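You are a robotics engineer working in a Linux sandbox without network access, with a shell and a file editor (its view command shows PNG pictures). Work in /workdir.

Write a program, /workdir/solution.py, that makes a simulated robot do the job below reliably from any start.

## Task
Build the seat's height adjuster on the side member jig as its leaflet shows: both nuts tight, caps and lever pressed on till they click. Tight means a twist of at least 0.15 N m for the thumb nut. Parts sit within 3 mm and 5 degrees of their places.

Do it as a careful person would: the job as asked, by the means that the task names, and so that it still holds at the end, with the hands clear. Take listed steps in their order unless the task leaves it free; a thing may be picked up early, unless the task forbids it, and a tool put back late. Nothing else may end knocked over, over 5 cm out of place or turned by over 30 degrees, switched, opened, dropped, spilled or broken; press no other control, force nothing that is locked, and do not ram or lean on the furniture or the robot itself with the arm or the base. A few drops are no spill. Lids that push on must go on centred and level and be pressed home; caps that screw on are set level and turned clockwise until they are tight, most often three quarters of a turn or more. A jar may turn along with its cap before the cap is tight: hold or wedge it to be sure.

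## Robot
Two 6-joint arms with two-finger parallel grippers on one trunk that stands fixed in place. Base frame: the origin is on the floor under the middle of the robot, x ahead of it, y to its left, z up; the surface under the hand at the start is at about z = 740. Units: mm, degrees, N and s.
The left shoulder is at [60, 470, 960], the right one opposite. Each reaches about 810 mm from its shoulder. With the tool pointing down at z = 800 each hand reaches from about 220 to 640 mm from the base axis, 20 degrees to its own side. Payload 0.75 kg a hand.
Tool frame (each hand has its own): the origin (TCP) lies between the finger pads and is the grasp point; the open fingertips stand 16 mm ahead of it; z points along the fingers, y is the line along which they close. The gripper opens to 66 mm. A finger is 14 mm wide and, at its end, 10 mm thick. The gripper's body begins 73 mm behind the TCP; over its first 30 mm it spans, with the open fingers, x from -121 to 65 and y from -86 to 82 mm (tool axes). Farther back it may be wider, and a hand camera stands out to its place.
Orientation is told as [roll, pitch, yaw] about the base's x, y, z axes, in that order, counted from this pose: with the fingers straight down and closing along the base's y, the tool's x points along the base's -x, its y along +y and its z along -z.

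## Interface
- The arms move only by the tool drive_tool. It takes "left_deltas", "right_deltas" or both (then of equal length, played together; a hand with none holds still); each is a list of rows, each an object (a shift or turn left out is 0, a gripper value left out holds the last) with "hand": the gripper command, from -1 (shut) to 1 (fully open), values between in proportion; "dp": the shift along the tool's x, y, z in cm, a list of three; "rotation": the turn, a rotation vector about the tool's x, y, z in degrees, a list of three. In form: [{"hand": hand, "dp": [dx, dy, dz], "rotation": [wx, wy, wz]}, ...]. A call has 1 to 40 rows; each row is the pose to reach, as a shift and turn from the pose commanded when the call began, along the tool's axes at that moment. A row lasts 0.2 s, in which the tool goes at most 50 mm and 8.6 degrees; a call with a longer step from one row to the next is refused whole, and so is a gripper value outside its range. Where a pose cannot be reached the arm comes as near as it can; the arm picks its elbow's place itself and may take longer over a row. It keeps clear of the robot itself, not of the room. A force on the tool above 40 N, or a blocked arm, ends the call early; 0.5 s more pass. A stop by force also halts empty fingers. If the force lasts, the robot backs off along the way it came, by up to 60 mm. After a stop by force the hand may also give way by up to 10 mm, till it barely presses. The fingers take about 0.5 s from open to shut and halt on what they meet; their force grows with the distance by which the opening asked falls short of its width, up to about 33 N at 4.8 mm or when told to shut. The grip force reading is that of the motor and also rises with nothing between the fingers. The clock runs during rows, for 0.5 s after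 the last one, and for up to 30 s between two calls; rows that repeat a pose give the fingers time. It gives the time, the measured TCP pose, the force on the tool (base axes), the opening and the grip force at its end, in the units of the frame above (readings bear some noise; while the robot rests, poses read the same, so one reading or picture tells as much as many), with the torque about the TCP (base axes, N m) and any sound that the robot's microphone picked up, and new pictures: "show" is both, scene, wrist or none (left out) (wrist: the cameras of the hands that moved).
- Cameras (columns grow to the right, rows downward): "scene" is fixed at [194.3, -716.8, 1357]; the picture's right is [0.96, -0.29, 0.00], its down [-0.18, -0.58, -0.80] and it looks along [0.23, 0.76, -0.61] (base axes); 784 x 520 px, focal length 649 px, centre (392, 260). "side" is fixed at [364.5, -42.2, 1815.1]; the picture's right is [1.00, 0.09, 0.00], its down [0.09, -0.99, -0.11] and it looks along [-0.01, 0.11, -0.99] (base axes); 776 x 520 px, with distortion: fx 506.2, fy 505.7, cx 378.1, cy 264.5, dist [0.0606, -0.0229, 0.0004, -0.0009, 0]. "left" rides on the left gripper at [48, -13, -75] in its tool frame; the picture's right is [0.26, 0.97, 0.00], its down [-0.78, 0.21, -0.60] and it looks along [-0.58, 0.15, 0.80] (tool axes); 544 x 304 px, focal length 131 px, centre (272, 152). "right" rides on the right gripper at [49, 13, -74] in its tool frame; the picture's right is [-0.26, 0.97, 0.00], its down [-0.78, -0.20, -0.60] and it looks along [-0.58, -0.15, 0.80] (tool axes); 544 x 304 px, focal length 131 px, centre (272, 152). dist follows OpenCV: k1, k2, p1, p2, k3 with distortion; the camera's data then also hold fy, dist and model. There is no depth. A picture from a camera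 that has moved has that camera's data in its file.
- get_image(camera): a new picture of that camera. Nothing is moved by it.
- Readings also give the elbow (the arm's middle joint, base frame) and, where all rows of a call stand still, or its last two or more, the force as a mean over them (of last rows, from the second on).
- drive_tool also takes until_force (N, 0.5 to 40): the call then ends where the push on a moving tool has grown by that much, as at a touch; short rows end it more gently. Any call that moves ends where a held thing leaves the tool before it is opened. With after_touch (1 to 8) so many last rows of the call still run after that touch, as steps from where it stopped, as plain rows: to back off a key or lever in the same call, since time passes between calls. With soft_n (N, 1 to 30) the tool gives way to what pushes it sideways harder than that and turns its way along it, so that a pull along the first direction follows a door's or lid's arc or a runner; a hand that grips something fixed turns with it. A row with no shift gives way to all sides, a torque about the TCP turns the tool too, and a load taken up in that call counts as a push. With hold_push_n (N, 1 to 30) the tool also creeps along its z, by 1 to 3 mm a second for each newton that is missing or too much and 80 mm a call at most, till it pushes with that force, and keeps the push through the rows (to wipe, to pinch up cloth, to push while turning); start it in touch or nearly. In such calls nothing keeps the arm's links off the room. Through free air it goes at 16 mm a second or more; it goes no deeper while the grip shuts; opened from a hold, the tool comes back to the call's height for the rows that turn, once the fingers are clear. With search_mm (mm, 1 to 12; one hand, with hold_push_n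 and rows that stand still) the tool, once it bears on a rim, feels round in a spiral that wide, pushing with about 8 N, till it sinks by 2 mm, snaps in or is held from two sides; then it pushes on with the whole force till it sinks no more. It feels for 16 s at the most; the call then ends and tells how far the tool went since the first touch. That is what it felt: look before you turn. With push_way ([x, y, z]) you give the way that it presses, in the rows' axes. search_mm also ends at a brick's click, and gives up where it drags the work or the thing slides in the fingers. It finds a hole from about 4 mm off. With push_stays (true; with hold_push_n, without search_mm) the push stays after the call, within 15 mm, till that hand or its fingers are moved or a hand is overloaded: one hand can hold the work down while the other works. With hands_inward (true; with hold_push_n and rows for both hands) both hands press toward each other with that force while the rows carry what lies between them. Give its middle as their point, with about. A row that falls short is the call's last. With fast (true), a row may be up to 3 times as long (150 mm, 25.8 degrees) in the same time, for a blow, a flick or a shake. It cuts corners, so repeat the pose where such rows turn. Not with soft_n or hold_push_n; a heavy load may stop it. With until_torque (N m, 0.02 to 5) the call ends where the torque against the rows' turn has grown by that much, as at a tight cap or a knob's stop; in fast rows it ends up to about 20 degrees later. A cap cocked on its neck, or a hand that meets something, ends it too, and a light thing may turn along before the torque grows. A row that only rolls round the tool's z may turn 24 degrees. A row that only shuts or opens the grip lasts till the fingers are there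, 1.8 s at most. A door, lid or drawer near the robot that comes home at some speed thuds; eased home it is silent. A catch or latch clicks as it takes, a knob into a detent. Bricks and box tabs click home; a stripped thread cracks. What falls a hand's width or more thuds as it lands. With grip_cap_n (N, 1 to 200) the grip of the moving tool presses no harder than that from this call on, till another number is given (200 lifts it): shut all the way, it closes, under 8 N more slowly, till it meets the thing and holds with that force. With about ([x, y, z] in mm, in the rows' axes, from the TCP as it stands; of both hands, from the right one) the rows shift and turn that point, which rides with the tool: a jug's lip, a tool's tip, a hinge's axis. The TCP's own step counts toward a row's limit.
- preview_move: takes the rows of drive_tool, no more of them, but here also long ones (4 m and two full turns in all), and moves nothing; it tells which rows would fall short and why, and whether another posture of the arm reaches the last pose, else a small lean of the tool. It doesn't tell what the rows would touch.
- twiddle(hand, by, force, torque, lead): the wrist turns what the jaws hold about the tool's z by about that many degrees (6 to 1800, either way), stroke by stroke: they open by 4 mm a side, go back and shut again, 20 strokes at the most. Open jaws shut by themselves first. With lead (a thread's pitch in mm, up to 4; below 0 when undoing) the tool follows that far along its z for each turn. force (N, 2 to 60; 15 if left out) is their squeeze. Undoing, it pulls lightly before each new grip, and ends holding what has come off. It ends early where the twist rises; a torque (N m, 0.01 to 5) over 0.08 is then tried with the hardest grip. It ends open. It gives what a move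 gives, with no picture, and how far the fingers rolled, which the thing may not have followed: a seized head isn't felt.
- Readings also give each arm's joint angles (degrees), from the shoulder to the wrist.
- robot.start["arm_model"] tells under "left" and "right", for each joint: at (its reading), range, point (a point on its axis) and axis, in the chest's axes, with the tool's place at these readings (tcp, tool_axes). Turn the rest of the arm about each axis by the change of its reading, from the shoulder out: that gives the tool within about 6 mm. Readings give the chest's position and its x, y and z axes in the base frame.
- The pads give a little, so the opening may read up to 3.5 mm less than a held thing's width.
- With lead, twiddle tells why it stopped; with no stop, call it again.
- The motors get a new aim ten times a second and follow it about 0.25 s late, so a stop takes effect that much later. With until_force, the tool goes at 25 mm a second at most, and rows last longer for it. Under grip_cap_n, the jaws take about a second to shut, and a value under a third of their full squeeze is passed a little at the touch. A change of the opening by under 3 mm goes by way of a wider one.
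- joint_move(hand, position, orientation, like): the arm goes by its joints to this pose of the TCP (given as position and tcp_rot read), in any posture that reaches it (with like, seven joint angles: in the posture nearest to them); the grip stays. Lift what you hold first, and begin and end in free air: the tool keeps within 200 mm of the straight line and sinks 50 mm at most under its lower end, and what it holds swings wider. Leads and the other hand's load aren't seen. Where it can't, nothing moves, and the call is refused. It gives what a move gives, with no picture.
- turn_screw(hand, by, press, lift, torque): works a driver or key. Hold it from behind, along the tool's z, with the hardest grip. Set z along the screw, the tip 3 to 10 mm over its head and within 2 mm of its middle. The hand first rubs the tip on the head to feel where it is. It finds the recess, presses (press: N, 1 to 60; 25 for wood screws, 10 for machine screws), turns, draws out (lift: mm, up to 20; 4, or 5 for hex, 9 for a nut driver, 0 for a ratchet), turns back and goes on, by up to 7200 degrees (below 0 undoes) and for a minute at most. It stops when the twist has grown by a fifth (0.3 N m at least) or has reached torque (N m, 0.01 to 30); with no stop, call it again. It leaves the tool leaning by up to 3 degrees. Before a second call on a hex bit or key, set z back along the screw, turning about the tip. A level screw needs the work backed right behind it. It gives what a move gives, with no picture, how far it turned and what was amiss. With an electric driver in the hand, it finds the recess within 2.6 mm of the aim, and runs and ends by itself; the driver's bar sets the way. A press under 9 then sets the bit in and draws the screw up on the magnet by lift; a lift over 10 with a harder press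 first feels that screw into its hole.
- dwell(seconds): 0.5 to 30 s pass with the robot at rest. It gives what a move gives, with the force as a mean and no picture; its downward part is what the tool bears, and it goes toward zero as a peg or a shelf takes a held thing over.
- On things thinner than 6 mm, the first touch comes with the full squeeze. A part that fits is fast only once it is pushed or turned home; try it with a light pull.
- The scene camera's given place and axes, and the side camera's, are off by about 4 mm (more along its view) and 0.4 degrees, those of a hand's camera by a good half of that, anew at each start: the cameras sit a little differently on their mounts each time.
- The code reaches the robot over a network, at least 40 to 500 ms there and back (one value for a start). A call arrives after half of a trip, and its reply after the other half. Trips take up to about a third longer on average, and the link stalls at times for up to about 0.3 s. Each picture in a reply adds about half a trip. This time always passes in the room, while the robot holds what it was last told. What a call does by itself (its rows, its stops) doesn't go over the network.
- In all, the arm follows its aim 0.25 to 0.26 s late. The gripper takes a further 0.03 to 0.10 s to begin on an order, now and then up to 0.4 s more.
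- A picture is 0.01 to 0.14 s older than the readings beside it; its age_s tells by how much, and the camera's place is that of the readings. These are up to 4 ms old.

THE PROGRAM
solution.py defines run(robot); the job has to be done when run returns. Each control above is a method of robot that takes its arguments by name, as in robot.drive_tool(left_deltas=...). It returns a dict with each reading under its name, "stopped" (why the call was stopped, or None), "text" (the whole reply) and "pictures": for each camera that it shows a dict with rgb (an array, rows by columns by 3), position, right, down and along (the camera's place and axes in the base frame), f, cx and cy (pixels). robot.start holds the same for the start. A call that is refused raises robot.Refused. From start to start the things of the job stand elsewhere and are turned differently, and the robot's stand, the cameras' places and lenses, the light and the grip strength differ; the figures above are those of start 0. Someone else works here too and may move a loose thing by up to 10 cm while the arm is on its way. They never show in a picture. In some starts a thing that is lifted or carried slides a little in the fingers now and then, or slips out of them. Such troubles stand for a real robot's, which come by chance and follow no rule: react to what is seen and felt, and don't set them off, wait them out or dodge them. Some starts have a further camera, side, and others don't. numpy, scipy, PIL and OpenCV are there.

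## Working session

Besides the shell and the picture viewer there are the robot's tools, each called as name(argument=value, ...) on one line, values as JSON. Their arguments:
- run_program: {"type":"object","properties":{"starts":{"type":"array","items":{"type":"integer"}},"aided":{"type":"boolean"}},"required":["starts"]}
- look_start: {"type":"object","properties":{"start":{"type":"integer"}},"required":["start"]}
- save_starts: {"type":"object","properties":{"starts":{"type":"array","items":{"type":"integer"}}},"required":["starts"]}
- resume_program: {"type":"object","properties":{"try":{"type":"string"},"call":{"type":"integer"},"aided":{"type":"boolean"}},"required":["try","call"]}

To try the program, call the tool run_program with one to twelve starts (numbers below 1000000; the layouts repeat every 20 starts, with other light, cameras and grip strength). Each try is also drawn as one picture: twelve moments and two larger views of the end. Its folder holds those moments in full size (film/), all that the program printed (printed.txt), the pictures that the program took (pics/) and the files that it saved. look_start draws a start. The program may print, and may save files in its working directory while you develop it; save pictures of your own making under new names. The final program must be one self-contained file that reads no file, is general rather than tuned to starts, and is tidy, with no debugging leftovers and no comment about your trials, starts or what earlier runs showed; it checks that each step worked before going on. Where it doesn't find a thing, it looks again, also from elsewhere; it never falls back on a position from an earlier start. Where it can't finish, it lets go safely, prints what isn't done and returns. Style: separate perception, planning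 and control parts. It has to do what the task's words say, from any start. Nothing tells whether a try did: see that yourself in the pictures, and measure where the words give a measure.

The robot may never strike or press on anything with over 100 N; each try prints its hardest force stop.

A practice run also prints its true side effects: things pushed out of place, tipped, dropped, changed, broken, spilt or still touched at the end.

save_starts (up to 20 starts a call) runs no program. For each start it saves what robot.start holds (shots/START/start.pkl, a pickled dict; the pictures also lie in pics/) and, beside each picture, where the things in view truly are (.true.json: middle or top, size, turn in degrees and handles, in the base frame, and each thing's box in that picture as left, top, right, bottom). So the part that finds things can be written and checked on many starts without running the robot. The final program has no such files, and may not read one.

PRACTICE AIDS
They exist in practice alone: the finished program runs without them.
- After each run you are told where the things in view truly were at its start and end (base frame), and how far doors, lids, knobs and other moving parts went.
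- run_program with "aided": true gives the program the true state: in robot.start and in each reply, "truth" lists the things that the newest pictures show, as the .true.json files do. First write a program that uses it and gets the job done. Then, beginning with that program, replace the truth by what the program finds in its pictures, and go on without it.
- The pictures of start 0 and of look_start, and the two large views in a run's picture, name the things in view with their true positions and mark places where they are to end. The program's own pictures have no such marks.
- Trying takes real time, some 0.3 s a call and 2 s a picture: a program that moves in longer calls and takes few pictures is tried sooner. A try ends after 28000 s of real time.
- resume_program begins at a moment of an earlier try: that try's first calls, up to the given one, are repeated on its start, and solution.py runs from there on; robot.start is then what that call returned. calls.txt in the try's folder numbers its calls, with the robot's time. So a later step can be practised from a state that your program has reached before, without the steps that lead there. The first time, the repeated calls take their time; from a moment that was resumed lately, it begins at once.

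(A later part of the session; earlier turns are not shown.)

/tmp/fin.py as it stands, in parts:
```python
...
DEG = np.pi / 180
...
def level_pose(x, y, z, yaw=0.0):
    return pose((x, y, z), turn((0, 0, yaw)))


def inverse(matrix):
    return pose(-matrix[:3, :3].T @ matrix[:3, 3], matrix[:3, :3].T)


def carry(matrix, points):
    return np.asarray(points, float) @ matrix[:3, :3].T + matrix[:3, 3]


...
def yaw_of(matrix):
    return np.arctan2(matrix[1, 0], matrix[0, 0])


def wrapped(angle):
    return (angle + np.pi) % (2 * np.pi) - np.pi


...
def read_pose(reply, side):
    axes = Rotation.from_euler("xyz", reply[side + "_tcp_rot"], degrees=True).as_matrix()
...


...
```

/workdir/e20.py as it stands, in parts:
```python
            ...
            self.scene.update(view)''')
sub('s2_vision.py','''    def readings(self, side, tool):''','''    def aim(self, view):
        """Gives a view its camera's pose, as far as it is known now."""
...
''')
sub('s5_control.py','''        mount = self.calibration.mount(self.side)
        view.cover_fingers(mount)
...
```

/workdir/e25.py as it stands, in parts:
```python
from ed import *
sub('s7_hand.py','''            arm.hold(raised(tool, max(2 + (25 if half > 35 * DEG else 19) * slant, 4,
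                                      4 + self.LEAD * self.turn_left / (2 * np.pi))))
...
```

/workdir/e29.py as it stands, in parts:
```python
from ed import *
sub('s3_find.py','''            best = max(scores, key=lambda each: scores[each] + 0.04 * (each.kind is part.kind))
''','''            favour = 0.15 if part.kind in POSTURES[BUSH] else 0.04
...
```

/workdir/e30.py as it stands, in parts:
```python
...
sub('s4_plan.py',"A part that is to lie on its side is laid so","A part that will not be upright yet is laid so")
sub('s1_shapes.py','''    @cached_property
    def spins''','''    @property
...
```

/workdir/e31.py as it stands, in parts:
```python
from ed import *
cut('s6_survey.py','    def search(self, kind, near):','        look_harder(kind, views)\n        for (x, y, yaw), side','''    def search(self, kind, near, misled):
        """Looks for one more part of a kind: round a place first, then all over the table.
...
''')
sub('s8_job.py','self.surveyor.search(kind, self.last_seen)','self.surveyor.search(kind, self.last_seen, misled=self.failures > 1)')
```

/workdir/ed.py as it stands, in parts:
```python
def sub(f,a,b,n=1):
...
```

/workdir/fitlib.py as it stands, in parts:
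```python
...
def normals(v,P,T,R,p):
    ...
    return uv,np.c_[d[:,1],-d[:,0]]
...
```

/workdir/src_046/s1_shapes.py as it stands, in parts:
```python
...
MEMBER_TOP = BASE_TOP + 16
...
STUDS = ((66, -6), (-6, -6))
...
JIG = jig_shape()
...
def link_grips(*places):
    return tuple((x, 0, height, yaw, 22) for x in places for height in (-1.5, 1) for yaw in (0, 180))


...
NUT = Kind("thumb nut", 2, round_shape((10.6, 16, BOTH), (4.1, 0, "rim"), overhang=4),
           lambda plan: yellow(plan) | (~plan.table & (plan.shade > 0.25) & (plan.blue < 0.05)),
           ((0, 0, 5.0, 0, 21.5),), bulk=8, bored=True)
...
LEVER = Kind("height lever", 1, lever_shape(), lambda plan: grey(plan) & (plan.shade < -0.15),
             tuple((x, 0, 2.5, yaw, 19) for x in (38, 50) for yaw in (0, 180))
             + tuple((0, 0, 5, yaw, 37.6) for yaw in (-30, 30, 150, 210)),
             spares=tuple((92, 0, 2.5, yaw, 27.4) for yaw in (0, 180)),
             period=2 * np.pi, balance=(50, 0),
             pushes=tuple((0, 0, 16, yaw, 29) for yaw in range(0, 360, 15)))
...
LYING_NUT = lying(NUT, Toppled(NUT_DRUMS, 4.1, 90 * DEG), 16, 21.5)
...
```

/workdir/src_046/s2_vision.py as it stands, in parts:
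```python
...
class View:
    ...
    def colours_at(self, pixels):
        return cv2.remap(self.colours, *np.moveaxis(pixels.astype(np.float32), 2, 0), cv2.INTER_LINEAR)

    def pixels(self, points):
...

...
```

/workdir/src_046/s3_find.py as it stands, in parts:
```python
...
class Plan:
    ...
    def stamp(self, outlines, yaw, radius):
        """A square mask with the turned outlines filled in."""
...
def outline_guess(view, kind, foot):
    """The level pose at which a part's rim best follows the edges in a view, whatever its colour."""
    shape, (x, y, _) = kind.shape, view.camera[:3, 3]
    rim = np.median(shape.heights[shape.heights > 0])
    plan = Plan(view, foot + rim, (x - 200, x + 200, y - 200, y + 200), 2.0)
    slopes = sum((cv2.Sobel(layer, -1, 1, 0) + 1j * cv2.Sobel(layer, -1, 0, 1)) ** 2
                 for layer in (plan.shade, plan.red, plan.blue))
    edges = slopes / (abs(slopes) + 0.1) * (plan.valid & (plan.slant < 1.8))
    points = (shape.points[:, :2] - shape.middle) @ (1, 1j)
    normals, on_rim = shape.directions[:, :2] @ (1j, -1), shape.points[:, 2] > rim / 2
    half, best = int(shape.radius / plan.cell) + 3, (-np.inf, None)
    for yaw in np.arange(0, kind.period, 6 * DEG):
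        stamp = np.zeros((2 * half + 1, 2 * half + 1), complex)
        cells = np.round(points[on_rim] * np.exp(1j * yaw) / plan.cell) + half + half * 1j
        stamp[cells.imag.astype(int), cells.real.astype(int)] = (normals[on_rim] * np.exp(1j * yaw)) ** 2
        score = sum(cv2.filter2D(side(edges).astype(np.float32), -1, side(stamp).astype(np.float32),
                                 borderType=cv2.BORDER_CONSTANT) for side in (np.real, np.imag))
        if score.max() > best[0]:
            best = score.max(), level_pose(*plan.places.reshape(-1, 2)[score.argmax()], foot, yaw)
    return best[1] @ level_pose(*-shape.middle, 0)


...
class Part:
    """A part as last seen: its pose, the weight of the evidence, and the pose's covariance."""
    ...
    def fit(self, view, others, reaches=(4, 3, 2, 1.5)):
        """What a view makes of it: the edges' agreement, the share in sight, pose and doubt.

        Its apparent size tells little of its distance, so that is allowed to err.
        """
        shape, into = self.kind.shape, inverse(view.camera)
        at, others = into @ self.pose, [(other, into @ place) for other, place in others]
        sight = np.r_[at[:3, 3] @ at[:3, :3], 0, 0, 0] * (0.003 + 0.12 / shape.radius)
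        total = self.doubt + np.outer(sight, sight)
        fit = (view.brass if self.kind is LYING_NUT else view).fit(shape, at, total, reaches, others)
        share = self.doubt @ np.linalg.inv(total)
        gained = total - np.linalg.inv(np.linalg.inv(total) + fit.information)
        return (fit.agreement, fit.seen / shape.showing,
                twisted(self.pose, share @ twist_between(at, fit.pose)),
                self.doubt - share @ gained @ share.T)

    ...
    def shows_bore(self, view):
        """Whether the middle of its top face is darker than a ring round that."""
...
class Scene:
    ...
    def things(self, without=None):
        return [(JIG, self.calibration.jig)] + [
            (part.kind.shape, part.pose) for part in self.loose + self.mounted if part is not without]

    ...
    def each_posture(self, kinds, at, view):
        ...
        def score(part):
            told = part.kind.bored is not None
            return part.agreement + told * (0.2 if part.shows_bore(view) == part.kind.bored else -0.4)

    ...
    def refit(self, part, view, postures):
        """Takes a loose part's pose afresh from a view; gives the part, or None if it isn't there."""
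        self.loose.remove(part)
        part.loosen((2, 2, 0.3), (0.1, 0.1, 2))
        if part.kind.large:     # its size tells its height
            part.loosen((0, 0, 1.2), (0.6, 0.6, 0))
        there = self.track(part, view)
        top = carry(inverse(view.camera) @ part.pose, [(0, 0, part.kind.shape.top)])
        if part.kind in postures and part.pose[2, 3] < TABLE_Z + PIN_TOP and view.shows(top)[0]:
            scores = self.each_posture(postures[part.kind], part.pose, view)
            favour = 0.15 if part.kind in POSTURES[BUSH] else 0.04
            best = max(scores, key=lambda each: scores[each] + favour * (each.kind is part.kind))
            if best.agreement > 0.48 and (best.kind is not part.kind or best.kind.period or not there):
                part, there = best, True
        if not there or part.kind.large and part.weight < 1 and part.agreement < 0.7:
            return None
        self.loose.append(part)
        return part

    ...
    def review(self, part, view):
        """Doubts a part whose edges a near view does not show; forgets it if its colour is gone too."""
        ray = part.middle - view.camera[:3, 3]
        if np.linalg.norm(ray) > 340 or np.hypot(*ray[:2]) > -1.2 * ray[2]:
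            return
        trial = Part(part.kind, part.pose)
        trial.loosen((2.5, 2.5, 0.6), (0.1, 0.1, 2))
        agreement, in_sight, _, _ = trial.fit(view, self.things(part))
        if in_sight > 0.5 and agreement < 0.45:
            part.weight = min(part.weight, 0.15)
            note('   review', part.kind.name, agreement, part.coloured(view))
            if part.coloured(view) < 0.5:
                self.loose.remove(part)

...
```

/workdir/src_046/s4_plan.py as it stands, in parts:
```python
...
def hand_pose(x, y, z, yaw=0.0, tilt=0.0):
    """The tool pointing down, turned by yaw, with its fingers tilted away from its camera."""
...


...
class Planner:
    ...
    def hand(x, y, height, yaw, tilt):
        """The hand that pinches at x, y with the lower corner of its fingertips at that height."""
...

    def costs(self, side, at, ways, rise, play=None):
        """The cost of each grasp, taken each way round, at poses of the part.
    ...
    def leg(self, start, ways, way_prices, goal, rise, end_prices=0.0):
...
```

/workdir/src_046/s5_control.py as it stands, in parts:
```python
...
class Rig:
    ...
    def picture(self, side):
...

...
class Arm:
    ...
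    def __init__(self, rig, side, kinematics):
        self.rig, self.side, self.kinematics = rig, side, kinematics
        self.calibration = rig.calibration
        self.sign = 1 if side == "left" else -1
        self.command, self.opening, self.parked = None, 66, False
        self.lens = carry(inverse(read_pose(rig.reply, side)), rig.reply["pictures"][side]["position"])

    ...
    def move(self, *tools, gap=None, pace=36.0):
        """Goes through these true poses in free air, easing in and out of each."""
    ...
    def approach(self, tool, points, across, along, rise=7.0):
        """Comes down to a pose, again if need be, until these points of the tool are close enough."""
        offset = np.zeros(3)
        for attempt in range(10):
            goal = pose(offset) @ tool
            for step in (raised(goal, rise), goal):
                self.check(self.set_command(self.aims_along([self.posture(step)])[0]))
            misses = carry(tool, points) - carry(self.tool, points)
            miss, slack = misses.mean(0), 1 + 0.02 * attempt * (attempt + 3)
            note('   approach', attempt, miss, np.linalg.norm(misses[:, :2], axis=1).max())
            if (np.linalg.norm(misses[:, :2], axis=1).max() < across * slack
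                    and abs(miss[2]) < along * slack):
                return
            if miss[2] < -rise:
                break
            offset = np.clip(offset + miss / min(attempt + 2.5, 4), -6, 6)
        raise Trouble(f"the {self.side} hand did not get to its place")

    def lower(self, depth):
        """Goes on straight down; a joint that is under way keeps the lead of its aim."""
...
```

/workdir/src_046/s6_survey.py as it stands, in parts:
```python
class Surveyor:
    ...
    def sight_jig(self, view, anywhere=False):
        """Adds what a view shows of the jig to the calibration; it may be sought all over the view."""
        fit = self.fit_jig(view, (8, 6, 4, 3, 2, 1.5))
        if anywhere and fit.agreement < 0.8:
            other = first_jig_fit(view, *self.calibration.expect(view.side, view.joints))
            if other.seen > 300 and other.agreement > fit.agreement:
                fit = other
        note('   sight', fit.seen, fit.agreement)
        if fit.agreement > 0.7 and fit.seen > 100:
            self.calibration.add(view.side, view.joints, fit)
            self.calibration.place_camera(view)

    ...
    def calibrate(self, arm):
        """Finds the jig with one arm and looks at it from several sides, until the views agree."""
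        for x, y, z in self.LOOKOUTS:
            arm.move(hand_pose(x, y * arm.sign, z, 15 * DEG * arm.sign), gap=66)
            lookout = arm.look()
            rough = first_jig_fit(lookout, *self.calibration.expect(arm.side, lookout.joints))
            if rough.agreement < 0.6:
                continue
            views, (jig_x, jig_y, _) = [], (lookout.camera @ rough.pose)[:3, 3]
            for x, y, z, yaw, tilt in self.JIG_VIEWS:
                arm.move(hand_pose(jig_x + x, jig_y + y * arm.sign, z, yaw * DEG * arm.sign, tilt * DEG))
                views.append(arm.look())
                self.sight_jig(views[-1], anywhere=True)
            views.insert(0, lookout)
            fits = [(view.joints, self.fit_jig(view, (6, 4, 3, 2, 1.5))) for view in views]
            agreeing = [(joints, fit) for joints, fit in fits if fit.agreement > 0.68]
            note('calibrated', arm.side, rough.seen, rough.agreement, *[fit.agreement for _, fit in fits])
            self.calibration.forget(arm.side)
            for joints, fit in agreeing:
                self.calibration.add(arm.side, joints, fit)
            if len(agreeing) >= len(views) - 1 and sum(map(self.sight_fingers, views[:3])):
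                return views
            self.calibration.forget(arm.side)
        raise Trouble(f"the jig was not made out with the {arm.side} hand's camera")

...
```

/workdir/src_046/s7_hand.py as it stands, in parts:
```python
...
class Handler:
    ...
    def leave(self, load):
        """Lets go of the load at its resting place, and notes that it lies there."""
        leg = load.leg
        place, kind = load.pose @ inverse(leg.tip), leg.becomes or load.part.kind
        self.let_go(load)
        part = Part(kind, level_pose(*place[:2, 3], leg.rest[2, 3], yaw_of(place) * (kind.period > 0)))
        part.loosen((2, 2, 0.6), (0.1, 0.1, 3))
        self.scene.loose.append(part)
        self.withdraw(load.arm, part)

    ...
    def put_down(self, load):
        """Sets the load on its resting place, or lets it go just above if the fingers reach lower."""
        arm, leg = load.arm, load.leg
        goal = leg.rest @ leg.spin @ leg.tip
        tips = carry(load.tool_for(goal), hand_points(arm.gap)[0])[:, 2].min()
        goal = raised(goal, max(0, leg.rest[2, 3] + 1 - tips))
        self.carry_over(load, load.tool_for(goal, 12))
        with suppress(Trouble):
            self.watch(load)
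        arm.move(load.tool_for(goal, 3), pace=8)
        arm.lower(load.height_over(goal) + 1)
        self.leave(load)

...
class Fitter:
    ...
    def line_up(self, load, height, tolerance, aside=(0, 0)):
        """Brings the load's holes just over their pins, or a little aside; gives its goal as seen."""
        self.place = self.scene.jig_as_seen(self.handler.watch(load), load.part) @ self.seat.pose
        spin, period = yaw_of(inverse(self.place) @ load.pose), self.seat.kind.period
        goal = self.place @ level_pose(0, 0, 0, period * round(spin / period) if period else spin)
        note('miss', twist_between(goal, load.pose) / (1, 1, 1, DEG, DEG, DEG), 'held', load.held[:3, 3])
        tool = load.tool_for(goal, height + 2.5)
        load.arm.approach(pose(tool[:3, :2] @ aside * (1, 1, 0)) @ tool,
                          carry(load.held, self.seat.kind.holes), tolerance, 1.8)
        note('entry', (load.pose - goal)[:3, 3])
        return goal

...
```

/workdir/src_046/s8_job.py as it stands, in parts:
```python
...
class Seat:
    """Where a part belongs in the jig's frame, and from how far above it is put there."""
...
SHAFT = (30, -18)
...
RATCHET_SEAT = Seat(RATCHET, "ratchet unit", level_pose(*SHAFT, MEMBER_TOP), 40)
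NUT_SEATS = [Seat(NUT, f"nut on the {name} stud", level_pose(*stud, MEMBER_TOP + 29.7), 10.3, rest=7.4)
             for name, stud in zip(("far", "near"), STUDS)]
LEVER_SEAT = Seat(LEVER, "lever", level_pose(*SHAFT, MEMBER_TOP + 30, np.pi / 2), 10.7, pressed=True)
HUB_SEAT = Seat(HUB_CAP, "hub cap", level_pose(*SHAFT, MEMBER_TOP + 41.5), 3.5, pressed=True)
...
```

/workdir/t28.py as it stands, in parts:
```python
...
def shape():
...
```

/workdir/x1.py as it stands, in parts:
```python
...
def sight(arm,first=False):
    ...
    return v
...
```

```bash
cd /workdir && cat src/s4_plan.py
```

```text
# ======================================================================================
# Planning
# ======================================================================================

LONGEST_SPAN = 601.5
TRAVEL_Z = 832.0


def hand_pose(x, y, z, yaw=0.0, tilt=0.0):
    """The tool pointing down, turned by yaw, with its fingers tilted away from its camera."""
    return pose((x, y, z), turn((0, 0, yaw)) @ turn((0, -tilt, 0)) @ TOOL_DOWN)


def within_reach(kinematics, tool, span=LONGEST_SPAN):
    """The pose, drawn toward the shoulder at its height as far as needed."""
    wrist = kinematics.wrist(tool)
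    excess = np.hypot(*wrist[:2]) - np.sqrt(span ** 2 - wrist[2] ** 2)
    return pose(np.r_[-max(0, excess) * unit(wrist[:2]), 0]) @ tool


def sweep(kinematics, start, goal, pace):
    """Joints from one posture to another; the wrist goes straight and a load stays level."""
    first, last = kinematics.tool(start), kinematics.tool(goal)
    change = last[:3, :3] @ first[:3, :3].T
    rough = (goal - start) @ (1, 0, 0, 0, 0, -1)
    spin = rough + wrapped(np.arctan2(change[1, 0] - change[0, 1], change[0, 0] + change[1, 1]) - rough)
    rest = twist_between(level_pose(0, 0, 0, spin) @ first, last)[3:]
    turning = max(abs(goal - start)[3:].max(), abs(spin) + np.linalg.norm(rest))
    effort = max(np.linalg.norm(last[:3, 3] - first[:3, 3]) / pace, turning / (6 * DEG))
    count = int(1.5 + 1.2 * effort)
    path = []
    for time in np.arange(1, count) / count:
        share = time - 0.5 * np.sin(2 * np.pi * time) / (2 * np.pi)
        axes = turn((0, 0, share * spin)) @ first[:3, :3] @ turn(share * rest)
        wrist = (1 - share) * kinematics.wrist(first) + share * kinematics.wrist(last)
        path.append(kinematics.joints(
            pose(kinematics.shoulder + wrist + kinematics.hand * axes[:, 2], axes)))
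    return path + [goal]


def strain(calibration, side, tools):
    """How awkward poses are for an arm; infinite where it can't take them."""
    joints = np.moveaxis(calibration.readings(side, tools), -1, 0) / DEG
    _, shoulder, elbow, forearm, pitch, roll = joints
    possible = ((shoulder < 79.5) & (elbow > 19) & (elbow < 145) & (abs(forearm) < 70)
                & (pitch > 28) & (pitch < 118) & (abs(roll) < 155))
    span = calibration.kinematics[side].longest_span * np.cos(elbow * DEG / 2)
    cost = ((np.maximum(span - 535, 0) / 28) ** 2 + (np.maximum(span - 585, 0) / 5) ** 2
            + (forearm / 60) ** 2 + (roll / 200) ** 2)
    return np.where(possible, cost, np.inf)


def hand_points(gap):
    """Points on the fingers' ends at an opening, and on the rest of the hand, in the tool's frame."""
    def fingers(*sections):
        return [(x, sign * (gap / 2 + y), z) for z, back, front, thickness in sections
                for x in np.linspace(back, front, 3) for y in (0, thickness / 2, thickness)
                for sign in (1, -1)]

    ends = fingers((FINGERTIP_Z, -2, 8, 3), (13, -5, 9, 7), (6, -7, 11, 10), (-3, -10, 13, 13))
    body = fingers((-11, -12, 14, 16), (-20, -15, 16, 18), (-38, -22, 28, 42))
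    body += [(x, y, -71) for x in (-27, 25) for y in np.linspace(-86, 86, 7)]
    body += [(x, y, -73) for x in (-121, -95, -60, 45, 65) for y in (-32, 0, 32)]
    return np.array(ends), np.array(body)


class Terrain:
    """How high things stand above the table, for keeping the hand clear of them.

    What was never seen as table is taken to rise away from the robot as the leaflet does.
    """
    PAD_TOP, SLOPE, SLIVER = 4.5, 2.0, 10.0
    STAND_EDGE, STAND_TOP = 188.0, 100.0
    HEADROOM, LOWEST_WAY = 13.0, 24.0
    LANDING = 14.0      # how far from the base plate a part lands that tumbles off its edge

    def __init__(self, scene, without=None):
        self.scene = scene
        self.table, pad = scene.ground(scene.loose)
        self.heights = np.where(pad & ~self.table, self.PAD_TOP, 0).astype(np.float32)
        for shape, at in scene.things(without):
            own = shape.height_at(scene.local(at))
            self.heights = np.maximum(self.heights, (own + at[2, 3] - TABLE_Z) * (own > 0))
        known = self.table | (self.heights > 0)
        known = cv2.morphologyEx(known.astype(np.uint8), cv2.MORPH_CLOSE, np.ones((5, 5))) > 0
        columns = np.arange(known.shape[1])
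        last_known = np.maximum.accumulate(np.where(known, columns, -1), axis=1)
        depth = (columns - last_known) * (last_known >= 0) * scene.CELL
        self.heights = np.maximum(self.heights, self.SLOPE * depth * (depth > self.SLIVER))
        self.heights[scene.places[..., 0] < self.STAND_EDGE] = self.STAND_TOP
        self.grown = {margin: self.dilated(self.heights, margin) for margin in (2, 6, 16)}

    def dilated(self, heights, margin):
        size = 2 * round(margin / self.scene.CELL) + 1
        return cv2.dilate(heights.astype(np.float32),
                          cv2.getStructuringElement(cv2.MORPH_ELLIPSE, (size, size)))

    def at(self, grid, points):
        cells = np.round((points[..., :2] - self.scene.places[0, 0]) / self.scene.CELL).astype(int)
        return grid[cells[..., 1].clip(0, grid.shape[0] - 1), cells[..., 0].clip(0, grid.shape[1] - 1)]

    def crowding(self, tools, gap):
        """A cost for coming near things with the hand; infinite where it would touch them."""
        cost = 0.0
        for points, margins in zip(hand_points(gap), ((2, 6), (6, 16))):
            places = points @ np.swapaxes(tools[..., :3, :3], -1, -2) + tools[..., None, :3, 3]
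            for margin, price in zip(margins, (np.inf, 1.5)):
                room = places[..., 2] - TABLE_Z - self.at(self.grown[margin], places)
                cost = cost + np.where(room.min(-1) < 0, price, 0)
        return cost

    def props_up(self, part):
        """Whether a part that lies below the pins touches something on which it may lean."""
        foot, rim = part.pose[2, 3] - TABLE_Z, carry(part.pose, part.kind.shape.points)
        return foot < PIN_TOP and self.at(self.grown[2], rim).max() > foot + 3

    def leaves_room(self, shape, at):
        """Whether nothing stands above the foot of a shape, or close beside it."""
        return self.at(self.grown[6], carry(at, shape.points)).max() < at[2, 3] - TABLE_Z + 0.5

    def route(self, tools, points, hand):
        """Lifts a way until these points of the tool clear everything; gives its corners.

        Between corners the wrist goes straight, a hand's length behind the tool.
        """
        places = points @ np.swapaxes(tools[:, :3, :3], 1, 2) + tools[:, None, :3, 3]
        floor = np.clip(self.at(self.grown[16], places) + self.HEADROOM, self.LOWEST_WAY, None)
        lifts = (TABLE_Z + floor - places[..., 2]).max(1).clip(0, 110)
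        gone = np.r_[0, np.linalg.norm(np.diff(places[..., :2], axis=0), axis=2).mean(1).cumsum()]
        heights = (tools[:, 2, 3] + lifts - 0.7 * abs(gone[:, None] - gone)).max(1)
        corners, wrists = [0], heights - hand * tools[:, 2, 2]
        for last in range(2, len(tools)):
            ends, stretch = [corners[-1], last], slice(corners[-1], last)
            excess = np.interp(gone[stretch], gone[ends], wrists[ends]) - wrists[stretch]
            if excess.min() < -2 or excess.max() > 10:
                corners.append(last - 1)
        return [raised(tools[k], heights[k] - tools[k, 2, 3]) for k in corners + [-1]]

    def resting_places(self, kind):
        """Poses between the arms at which a part can be put down: on the table or on the jig."""
        shape = kind.shape
        grid = np.mgrid[-140:140:4, -140:140:4].reshape(2, -1).T
        footprint = np.c_[grid, 0 * grid[:, 0]][shape.height_at(grid) > 0]
        spots = np.mgrid[250:560:15, -270:271:15].reshape(2, -1).T
        ledges = [(x, y, 0) for x in (-65, 0, 15, 30, 45, 60) for y in range(-105, 125, 15)]
        ledges = carry(self.scene.calibration.jig, ledges)[:, :2]
        edge = self.dilated(~self.table & (self.heights == 0), 30) > 0
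        places = []
        for yaw in np.arange(0, kind.period or 0.1, 15 * DEG):
            at = level_pose(0, 0, 0, yaw) @ level_pose(*-shape.middle, 0)
            under = carry(at, footprint)[:, :2] + spots[:, None]
            free = (self.at(self.grown[16], under) == 0).all(1) & ~self.at(edge, under).any(1)
            places += [level_pose(*spot, TABLE_Z) @ at for spot in spots[free]]
            under = carry(at, footprint)[:, :2] + ledges[:, None]
            borne = (abs(self.at(self.heights, under) - MEMBER_TOP) < 0.5).mean(1)
            free = self.at(self.grown[6], under).max(1) < MEMBER_TOP + 0.5
            places += [level_pose(*spot, TABLE_Z + MEMBER_TOP) @ at
                       for spot in ledges[free & (borne > (0.8 if kind.period else 0.99))]]
        return np.array(places).reshape(-1, 4, 4)

    def brinks(self):
        """Poses on bare table that face an end of the base plate, where that is bare too."""
        places = self.scene.calibration.jig @ np.array(
            [level_pose(x, end * (BASE_END + self.LANDING), 0, -end * np.pi / 2)
             for x in range(-70, 75, 5) for end in (1, -1)])
        grid = np.mgrid[-20:26:3, -15:16:3, 0:1].reshape(3, -1).T
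        allowed = (BASE_TOP + 1.5) * (grid[:, 0] > self.LANDING - 4)
        return places[[(self.at(self.heights, carry(at, grid)) <= allowed).all() for at in places]]


@dataclass
class Leg:
    """One pick and place. The hand's pose is given in the part's frame at either end."""
    cost: float
    side: str = ""
    width: float = 0.0
    picking: np.ndarray = None
    placing: np.ndarray = None
    spin: np.ndarray = None     # how the part is turned on its target
    rest: np.ndarray = None     # where it is put down for another grasp, if it must be
    sliding: bool = False       # whether it is slid there
    origin: np.ndarray = None   # where it lay
    becomes: Kind = None        # for a toppled part: how it will lie
    tip: np.ndarray = field(default_factory=pose)   # and how it is tipped up for that


def cheapest(*legs):
    return min(legs, key=lambda leg: leg.cost, default=Leg(np.inf))


class Planner:
    """Chooses how to take one part to its seat, by way of a resting place if need be."""
    TILTS = np.array([0, 3, 6, 9, 12, 15, 18, 24, 30, 35, 40, 44, -8, -16, -24]) * DEG
    FARTHEST_BACK = -31 * DEG
    AWKWARD_TILT, AWKWARD_ROLLING = 16 * DEG, 9 * DEG
    PICK_PLAY, PLACE_PLAY = 15.0, 8.0       # a cramped pick makes do with the smaller
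    SLIDING, REGRASP, CRAMPED, SPARE, ROUNDABOUT = 2.0, 5.0, 12.0, 25.0, 30.0

    def __init__(self, scene, part, grips=None, failures=0):
        """After failures the prices are shuffled, so that other grasps get their turn."""
        self.scene, self.calibration, self.part = scene, scene.calibration, part
        self.terrain, kind = Terrain(scene, part), part.kind
        tilts = np.r_[self.TILTS, self.FARTHEST_BACK] if kind.righted else self.TILTS
        grasps = [(*grip, tilt, grip in kind.spares)
                  for grip in grips or kind.grips + kind.spares for tilt in tilts]
        x, y, heights, yaws, self.widths, tilts, spare = np.transpose(grasps)
        self.hands = np.array([self.hand(*grasp) for grasp in zip(x, y, heights, yaws * DEG, tilts)])
        self.prices = ((tilts / self.AWKWARD_TILT) ** 2 + 0.1 * heights + self.SPARE * spare
                       + 0.04 * np.hypot(x - kind.balance[0], y - kind.balance[1])
                       + np.random.default_rng(failures).random(len(grasps)) * max(0, failures - 1))
        self.rolling_prices = (tilts / self.AWKWARD_ROLLING) ** 2 * (kind is NUT)
        self.seat_prices = np.minimum(self.rolling_prices, self.REGRASP)
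        self.drop = max(0, 1 - heights.min())
        self.spins = self.ways = kind.spins
        self.way_prices = np.zeros(len(self.spins))
        if kind.large and part.pose[2, 3] > TABLE_Z + 3:
            rolls = np.array([0, 4, -4, 8, -8, 12, -12])
            self.ways = np.array([pose(axes=turn((roll * DEG, 0, 0))) for roll in rolls])
            self.way_prices = abs(rolls) * 0.5

    @staticmethod
    def hand(x, y, height, yaw, tilt):
        """The hand that pinches at x, y with the lower corner of its fingertips at that height."""
        pinch = 1.0 + 3.0 * max(tilt, 0) / (30 * DEG)
        dip = max((7.8 - pinch) * np.sin(tilt), (-1.8 - pinch) * np.sin(tilt))
        return hand_pose(x, y, height + dip, yaw, tilt) @ pose((-pinch, 0, -FINGERTIP_Z))

    def costs(self, side, at, ways, rise, play=None):
        """The cost of each grasp, taken each way round, at poses of the part.

        With the fingers' play given, nearness to other things is counted too.
        """
        tools = at[..., None, None, :, :] @ ways[:, None] @ self.hands
        cost = np.maximum(strain(self.calibration, side, tools),
                          strain(self.calibration, side, raised(tools, rise))) + self.prices / 2
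        for width in set(self.widths) if play else ():
            chosen = np.isfinite(cost) & (self.widths == width)
            cost[chosen] += np.min([self.terrain.crowding(tools[chosen], min(width + each, 66))
                                    + self.CRAMPED * (each < play)
                                    for each in {play, self.PLACE_PLAY}], axis=0)
        return cost

    def leg(self, start, ways, way_prices, goal, rise, end_prices=0.0):
        legs = []
        for side in SIDES:
            picks = self.costs(side, start, ways, 15, self.PICK_PLAY) + way_prices[:, None]
            places = self.costs(side, goal, self.spins, rise, self.PLACE_PLAY)
            totals = picks.min(0) + places.min(0) + end_prices
            best = totals.argmin()
            hand = self.hands[best]
            legs.append(Leg(totals[best], side, self.widths[best],
                            ways[picks[:, best].argmin()] @ hand, hand,
                            self.spins[places[:, best].argmin()]))
        return cheapest(*legs)

    def level_leg(self, start, goal, rise, end_prices=0.0):
        return self.leg(start, self.spins, np.zeros(len(self.spins)), goal, rise, end_prices)

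    def ledge_prices(self, rests):
        """A small part that comes off the jig's top gets into its gaps, a bush even out of sight."""
        kind = self.part.kind
        return (rests[:, 2, 3] > TABLE_Z) * (0 if kind.large else 8 if kind is BUSH else 1.5)

    def in_place(self):
        """The best grasp for a part that is to stay where it is."""
        return self.level_leg(self.part.pose, self.part.pose, 15, self.rolling_prices)

    def lifting(self, start, goal, rise):
        """The next leg through the air, toward a goal that is entered from `rise` above it."""
        best = self.leg(start, self.ways, self.way_prices, goal, rise, self.seat_prices)
        if best.cost > self.REGRASP + 1:
            best = cheapest(best, self.by_resting_place(start, goal, rise, best.cost))
        return best

    def first_leg(self, goal, rise):
        """The next leg toward a goal; a part that lies far off may first be slid nearer."""
        part = self.part
        best = self.lifting(part.pose, goal, rise)
        moved_on_pad = part.pose[2, 3] > TABLE_Z + 5 and self.scene.pad.any()
        for slide in () if moved_on_pad or part.pose[2, 2] < 0.998 else part.kind.slides:
            rest = part.pose @ slide
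            if self.terrain.leaves_room(part.kind.shape, rest):
                leg = Planner(self.scene, part, part.kind.tugs).level_leg(part.pose, rest, 15)
                leg.cost = leg.cost / 2 + self.SLIDING + self.lifting(rest, goal, rise).cost
                best = cheapest(best, replace(leg, rest=rest, sliding=True))
        return best

    def nearest_rest(self, leg, tool):
        """Ends a leg at an easy resting place near a pose of the tool, else at its origin.

        A part that will not be upright yet is laid so that the hand can right it from there.
        """
        kind = leg.becomes or self.part.kind
        rests, spins = self.terrain.resting_places(kind), kind.spins
        if leg.becomes and self.part.kind.tumbles:
            rests, spins = self.terrain.brinks(), spins[:1]
        elif self.part.kind.righted:
            rests = rests[rests[:, 2, 3] == TABLE_Z]
        hand = leg.tip @ leg.placing
        hands = [raised(hand, max(0, 1 - carry(hand, hand_points(leg.width)[0])[:, 2].min()))]
        if kind.righted:
            hands.append(self.hand(*kind.grips[0][:3], np.pi, self.TILTS.max()))
        tools = rests[:, None, None] @ spins[:, None] @ np.array(hands)
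        costs = (strain(self.calibration, leg.side, raised(tools, 15)).sum(-1)
                 + self.ledge_prices(rests)[:, None]
                 + np.linalg.norm(tools[..., 0, :3, 3] - tool[:3, 3], axis=-1) / 100
                 + np.linalg.norm(tools[..., 0, :3, :3] - tool[:3, :3], axis=(-2, -1)))
        for index in np.argsort(costs, axis=None)[:3000]:
            rest, spin = np.unravel_index(index, costs.shape)
            if np.isfinite(costs[rest, spin]) and not np.any(self.terrain.crowding(
                    tools[rest, spin], leg.width + self.PLACE_PLAY)):
                leg.rest, leg.spin = rests[rest], spins[spin]
                return
        leg.rest, leg.spin = leg.origin, leg.picking @ inverse(leg.placing)

    def righting(self):
        """The leg that tips a toppled part back, far enough for it to fall the rest of the way.

        The hand leans one way to grip it and the other way to set it down. Where it cannot lean
        far enough, the part is only laid better. A part that needs half a turn is set on the edge
        of the base plate, and makes the rest of it as it tumbles off.
        """
        kind, legs, backward = self.part.kind, [], self.hands[:, 0, 0] > 0
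        leans = np.arctan2(-self.hands[:, 0, 2], -self.hands[:, 2, 2])
        angles = leans + np.where(backward, -self.FARTHEST_BACK, self.TILTS.max())
        left = abs(kind.tipping - angles)
        enough = (left < (115 if kind.tumbles else 30) * DEG) & (abs(self.hands[:, 1, 1]) > 0.9)
        prices = np.where(enough, left / (2 * DEG), 25 + 45 * kind.tumbles)
        for side, chosen in product(SIDES, (enough & backward, enough & ~backward, ~enough)):
            picks = self.costs(side, self.part.pose, self.ways, 15, self.PICK_PLAY)
            picks += np.where(chosen, prices, np.inf)
            way, best = np.unravel_index(picks.argmin(), picks.shape)
            leg = Leg(picks[way, best], side, self.widths[best], self.ways[way] @ self.hands[best],
                      self.hands[best])
            if enough[best]:
                middle = np.array([0, 0, kind.righted.shape.top / 2 + 7.5 * np.sin(left[best])])
                middle += np.array([Terrain.LANDING + 0.5, 0, BASE_TOP]) * kind.tumbles
                leg.tip = (pose(middle, turn((0, -angles[best], 0)))
                           @ pose((0, 0, -kind.shape.top / 2)))
                leg.becomes = kind.righted
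            if leg.cost < cheapest(*legs).cost:
                self.nearest_rest(leg, self.part.pose @ leg.picking)
                legs += [leg] * (leg.rest is not None)
        return cheapest(*legs)

    def by_resting_place(self, start, goal, rise, limit):
        """The leg to the best place for a new grasp, which may be the first of two such places."""
        rests = self.terrain.resting_places(self.part.kind)
        picks, places, holds = [], [], []
        for side in SIDES:
            picks.append(self.costs(side, start, self.ways, 15, self.PICK_PLAY))
            places.append(self.costs(side, goal, self.spins, rise, self.PLACE_PLAY) + self.seat_prices)
            holds.append(np.vstack([self.costs(side, batch, self.spins, 15).min(1)
                                    for batch in np.array_split(rests, 1 + len(rests) // 500)]))
        holds = np.hstack(holds)
        there = (holds + (np.hstack(picks) + self.way_prices[:, None]).min(0)).min(1)
        onward = (holds + np.hstack(places).min(0)).min(1)
        roundabout = (holds + (holds + onward[:, None]).min(0, initial=np.inf)).min(1) + self.ROUNDABOUT
        moves = np.linalg.norm((rests - start) @ (30, 0, 0, 1), axis=1)
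        detours = self.REGRASP + np.where(moves > 8, moves / 400, np.inf) + self.ledge_prices(rests)
        best, bounds = Leg(np.inf), there + np.minimum(onward, roundabout) + detours
        for index in np.argsort(bounds)[:200]:
            if bounds[index] >= min(limit, best.cost):
                break
            rest = rests[index]
            leg = self.leg(start, self.ways, self.way_prices, raised(rest, self.drop), 15)
            after = self.level_leg(rest, goal, rise, self.seat_prices)
            if np.isinf(after.cost):
                after = self.level_leg(rest, rest, 15, roundabout[index])
            cramped = self.terrain.crowding(rest @ after.picking, after.width + self.PICK_PLAY)
            leg.cost, leg.rest = leg.cost + after.cost + 2 * cramped + detours[index], rest
            best = cheapest(best, leg)
        return best
```

```bash
cd /workdir && cat > e32.py <<'EOF'
from ed import *
sub('s1_shapes.py','''    return tuple((x, 0, height, yaw, 22) for x in places for height in (-1.5, 1) for yaw in (0, 180))''','''    return tuple((x, 0, height, yaw, 22) for x, height, yaw in product(places, (-1.5, 1), (0, 180)))''')
sub('s2_vision.py','''        return cv2.remap(self.colours, *np.moveaxis(pixels.astype(np.float32), 2, 0), cv2.INTER_LINEAR)''','''        columns, rows = np.moveaxis(pixels.astype(np.float32), 2, 0)
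        return cv2.remap(self.colours, columns, rows, cv2.INTER_LINEAR)''')
sub('s3_find.py','''"""The level pose at which a part's rim best follows the edges in a view, whatever its colour."""''','''"""The level pose at which a part's rim best follows a view's edges, whatever its colour."""''')
sub('s3_find.py','''        stamp[cells.imag.astype(int), cells.real.astype(int)] = (normals[on_rim] * np.exp(1j * yaw)) ** 2''','''        rows, columns = cells.imag.astype(int), cells.real.astype(int)
        stamp[rows, columns] = (normals[on_rim] * np.exp(1j * yaw)) ** 2''')
sub('s3_find.py','''        fit = (view.brass if self.kind is LYING_NUT else view).fit(shape, at, total, reaches, others)''','''        picture = view.brass if self.kind is LYING_NUT else view
        fit = picture.fit(shape, at, total, reaches, others)''')
sub('s3_find.py','''        return [(JIG, self.calibration.jig)] + [
            (part.kind.shape, part.pose) for part in self.loose + self.mounted if part is not without]''','''        parts = [part for part in self.loose + self.mounted if part is not without]
        return [(JIG, self.calibration.jig)] + [(part.kind.shape, part.pose) for part in parts]''')
sub('s3_find.py','''            told = part.kind.bored is not None
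            return part.agreement + told * (0.2 if part.shows_bore(view) == part.kind.bored else -0.4)''','''            if part.kind.bored is None:
                return part.agreement
            return part.agreement + (0.2 if part.shows_bore(view) == part.kind.bored else -0.4)''')
sub('s3_find.py','''"""Takes a loose part's pose afresh from a view; gives the part, or None if it isn't there."""''','''"""Takes a loose part's pose afresh from a view; gives it, or None if it isn't there."""''')
sub('s3_find.py','''            if best.agreement > 0.48 and (best.kind is not part.kind or best.kind.period or not there):''','''            tells_more = best.kind is not part.kind or best.kind.period or not there
            if best.agreement > 0.48 and tells_more:''')
sub('s3_find.py','''"""Doubts a part whose edges a near view does not show; forgets it if its colour is gone too."""''','''"""Doubts a part whose edges a near view lacks; forgets it if its colour is gone too."""''')
sub('s4_plan.py','''    spin = rough + wrapped(np.arctan2(change[1, 0] - change[0, 1], change[0, 0] + change[1, 1]) - rough)''','''    exact = np.arctan2(change[1, 0] - change[0, 1], change[0, 0] + change[1, 1])
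    spin = rough + wrapped(exact - rough)''')
sub('s4_plan.py','''"""Points on the fingers' ends at an opening, and on the rest of the hand, in the tool's frame."""''','''"""Points on the fingers' ends at an opening and on the rest of the hand, in its own frame."""''')
sub('s4_plan.py','''        return grid[cells[..., 1].clip(0, grid.shape[0] - 1), cells[..., 0].clip(0, grid.shape[1] - 1)]''','''        rows, columns = grid.shape
        return grid[cells[..., 1].clip(0, rows - 1), cells[..., 0].clip(0, columns - 1)]''')
sub('s4_plan.py','''        self.hands = np.array([self.hand(*grasp) for grasp in zip(x, y, heights, yaws * DEG, tilts)])''','''        self.hands = np.array(list(map(self.hand, x, y, heights, yaws * DEG, tilts)))''')
sub('s4_plan.py','''"""A small part that comes off the jig's top gets into its gaps, a bush even out of sight."""''','''"""A small part that falls off the jig's top gets into its gaps, a bush out of sight."""''')
sub('s4_plan.py','''            places.append(self.costs(side, goal, self.spins, rise, self.PLACE_PLAY) + self.seat_prices)''','''            places.append(self.costs(side, goal, self.spins, rise, self.PLACE_PLAY)
                          + self.seat_prices)''')
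sub('s4_plan.py','''        roundabout = (holds + (holds + onward[:, None]).min(0, initial=np.inf)).min(1) + self.ROUNDABOUT''','''        by_second_rest = (holds + onward[:, None]).min(0, initial=np.inf)
        roundabout = (holds + by_second_rest).min(1) + self.ROUNDABOUT''')
sub('s5_control.py','''        self.lens = carry(inverse(read_pose(rig.reply, side)), rig.reply["pictures"][side]["position"])''','''        camera = rig.reply["pictures"][side]
        self.lens = carry(inverse(read_pose(rig.reply, side)), camera["position"])''')
sub('s5_control.py','''"""Comes down to a pose, again if need be, until these points of the tool are close enough."""''','''"""Comes down to a pose, again if need be, until these points of the tool are close."""''')
sub('s6_survey.py','''"""Adds what a view shows of the jig to the calibration; it may be sought all over the view."""''','''"""Adds what a view shows of the jig to the calibration; it may be sought all over."""''')
sub('s6_survey.py','''                arm.move(hand_pose(jig_x + x, jig_y + y * arm.sign, z, yaw * DEG * arm.sign, tilt * DEG))''','''                arm.move(hand_pose(jig_x + x, jig_y + y * arm.sign, z,
                                   yaw * DEG * arm.sign, tilt * DEG))''')
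sub('s7_hand.py','''        part = Part(kind, level_pose(*place[:2, 3], leg.rest[2, 3], yaw_of(place) * (kind.period > 0)))''','''        yaw = yaw_of(place) if kind.period else 0.0
        part = Part(kind, level_pose(*place[:2, 3], leg.rest[2, 3], yaw))''')
sub('s7_hand.py','''"""Sets the load on its resting place, or lets it go just above if the fingers reach lower."""''','''"""Sets the load on its resting place, or lets go just above if the fingers reach lower."""''')
sub('s7_hand.py','''"""Brings the load's holes just over their pins, or a little aside; gives its goal as seen."""''','''"""Brings the load's holes just over their pins, or a little aside; gives the goal seen."""''')
sub('s8_job.py','''NUT_SEATS = [Seat(NUT, f"nut on the {name} stud", level_pose(*stud, MEMBER_TOP + 29.7), 10.3, rest=7.4)
             for name, stud in zip(("far", "near"), STUDS)]
LEVER_SEAT = Seat(LEVER, "lever", level_pose(*SHAFT, MEMBER_TOP + 30, np.pi / 2), 10.7, pressed=True)''','''NUT_SEATS = [Seat(NUT, f"nut on the {name} stud", level_pose(*stud, MEMBER_TOP + 29.7), 10.3,
                  rest=7.4) for name, stud in zip(("far", "near"), STUDS)]
LEVER_SEAT = Seat(LEVER, "lever", level_pose(*SHAFT, MEMBER_TOP + 30, 90 * DEG), 10.7, pressed=True)''')
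EOF
python3 e32.py && python3 final.py /tmp/fin.py && python3 -m pyflakes /tmp/fin.py 2>&1 | head
```

```text
UNUSED run
2412 lines
python3.13: No module named pyflakes
```

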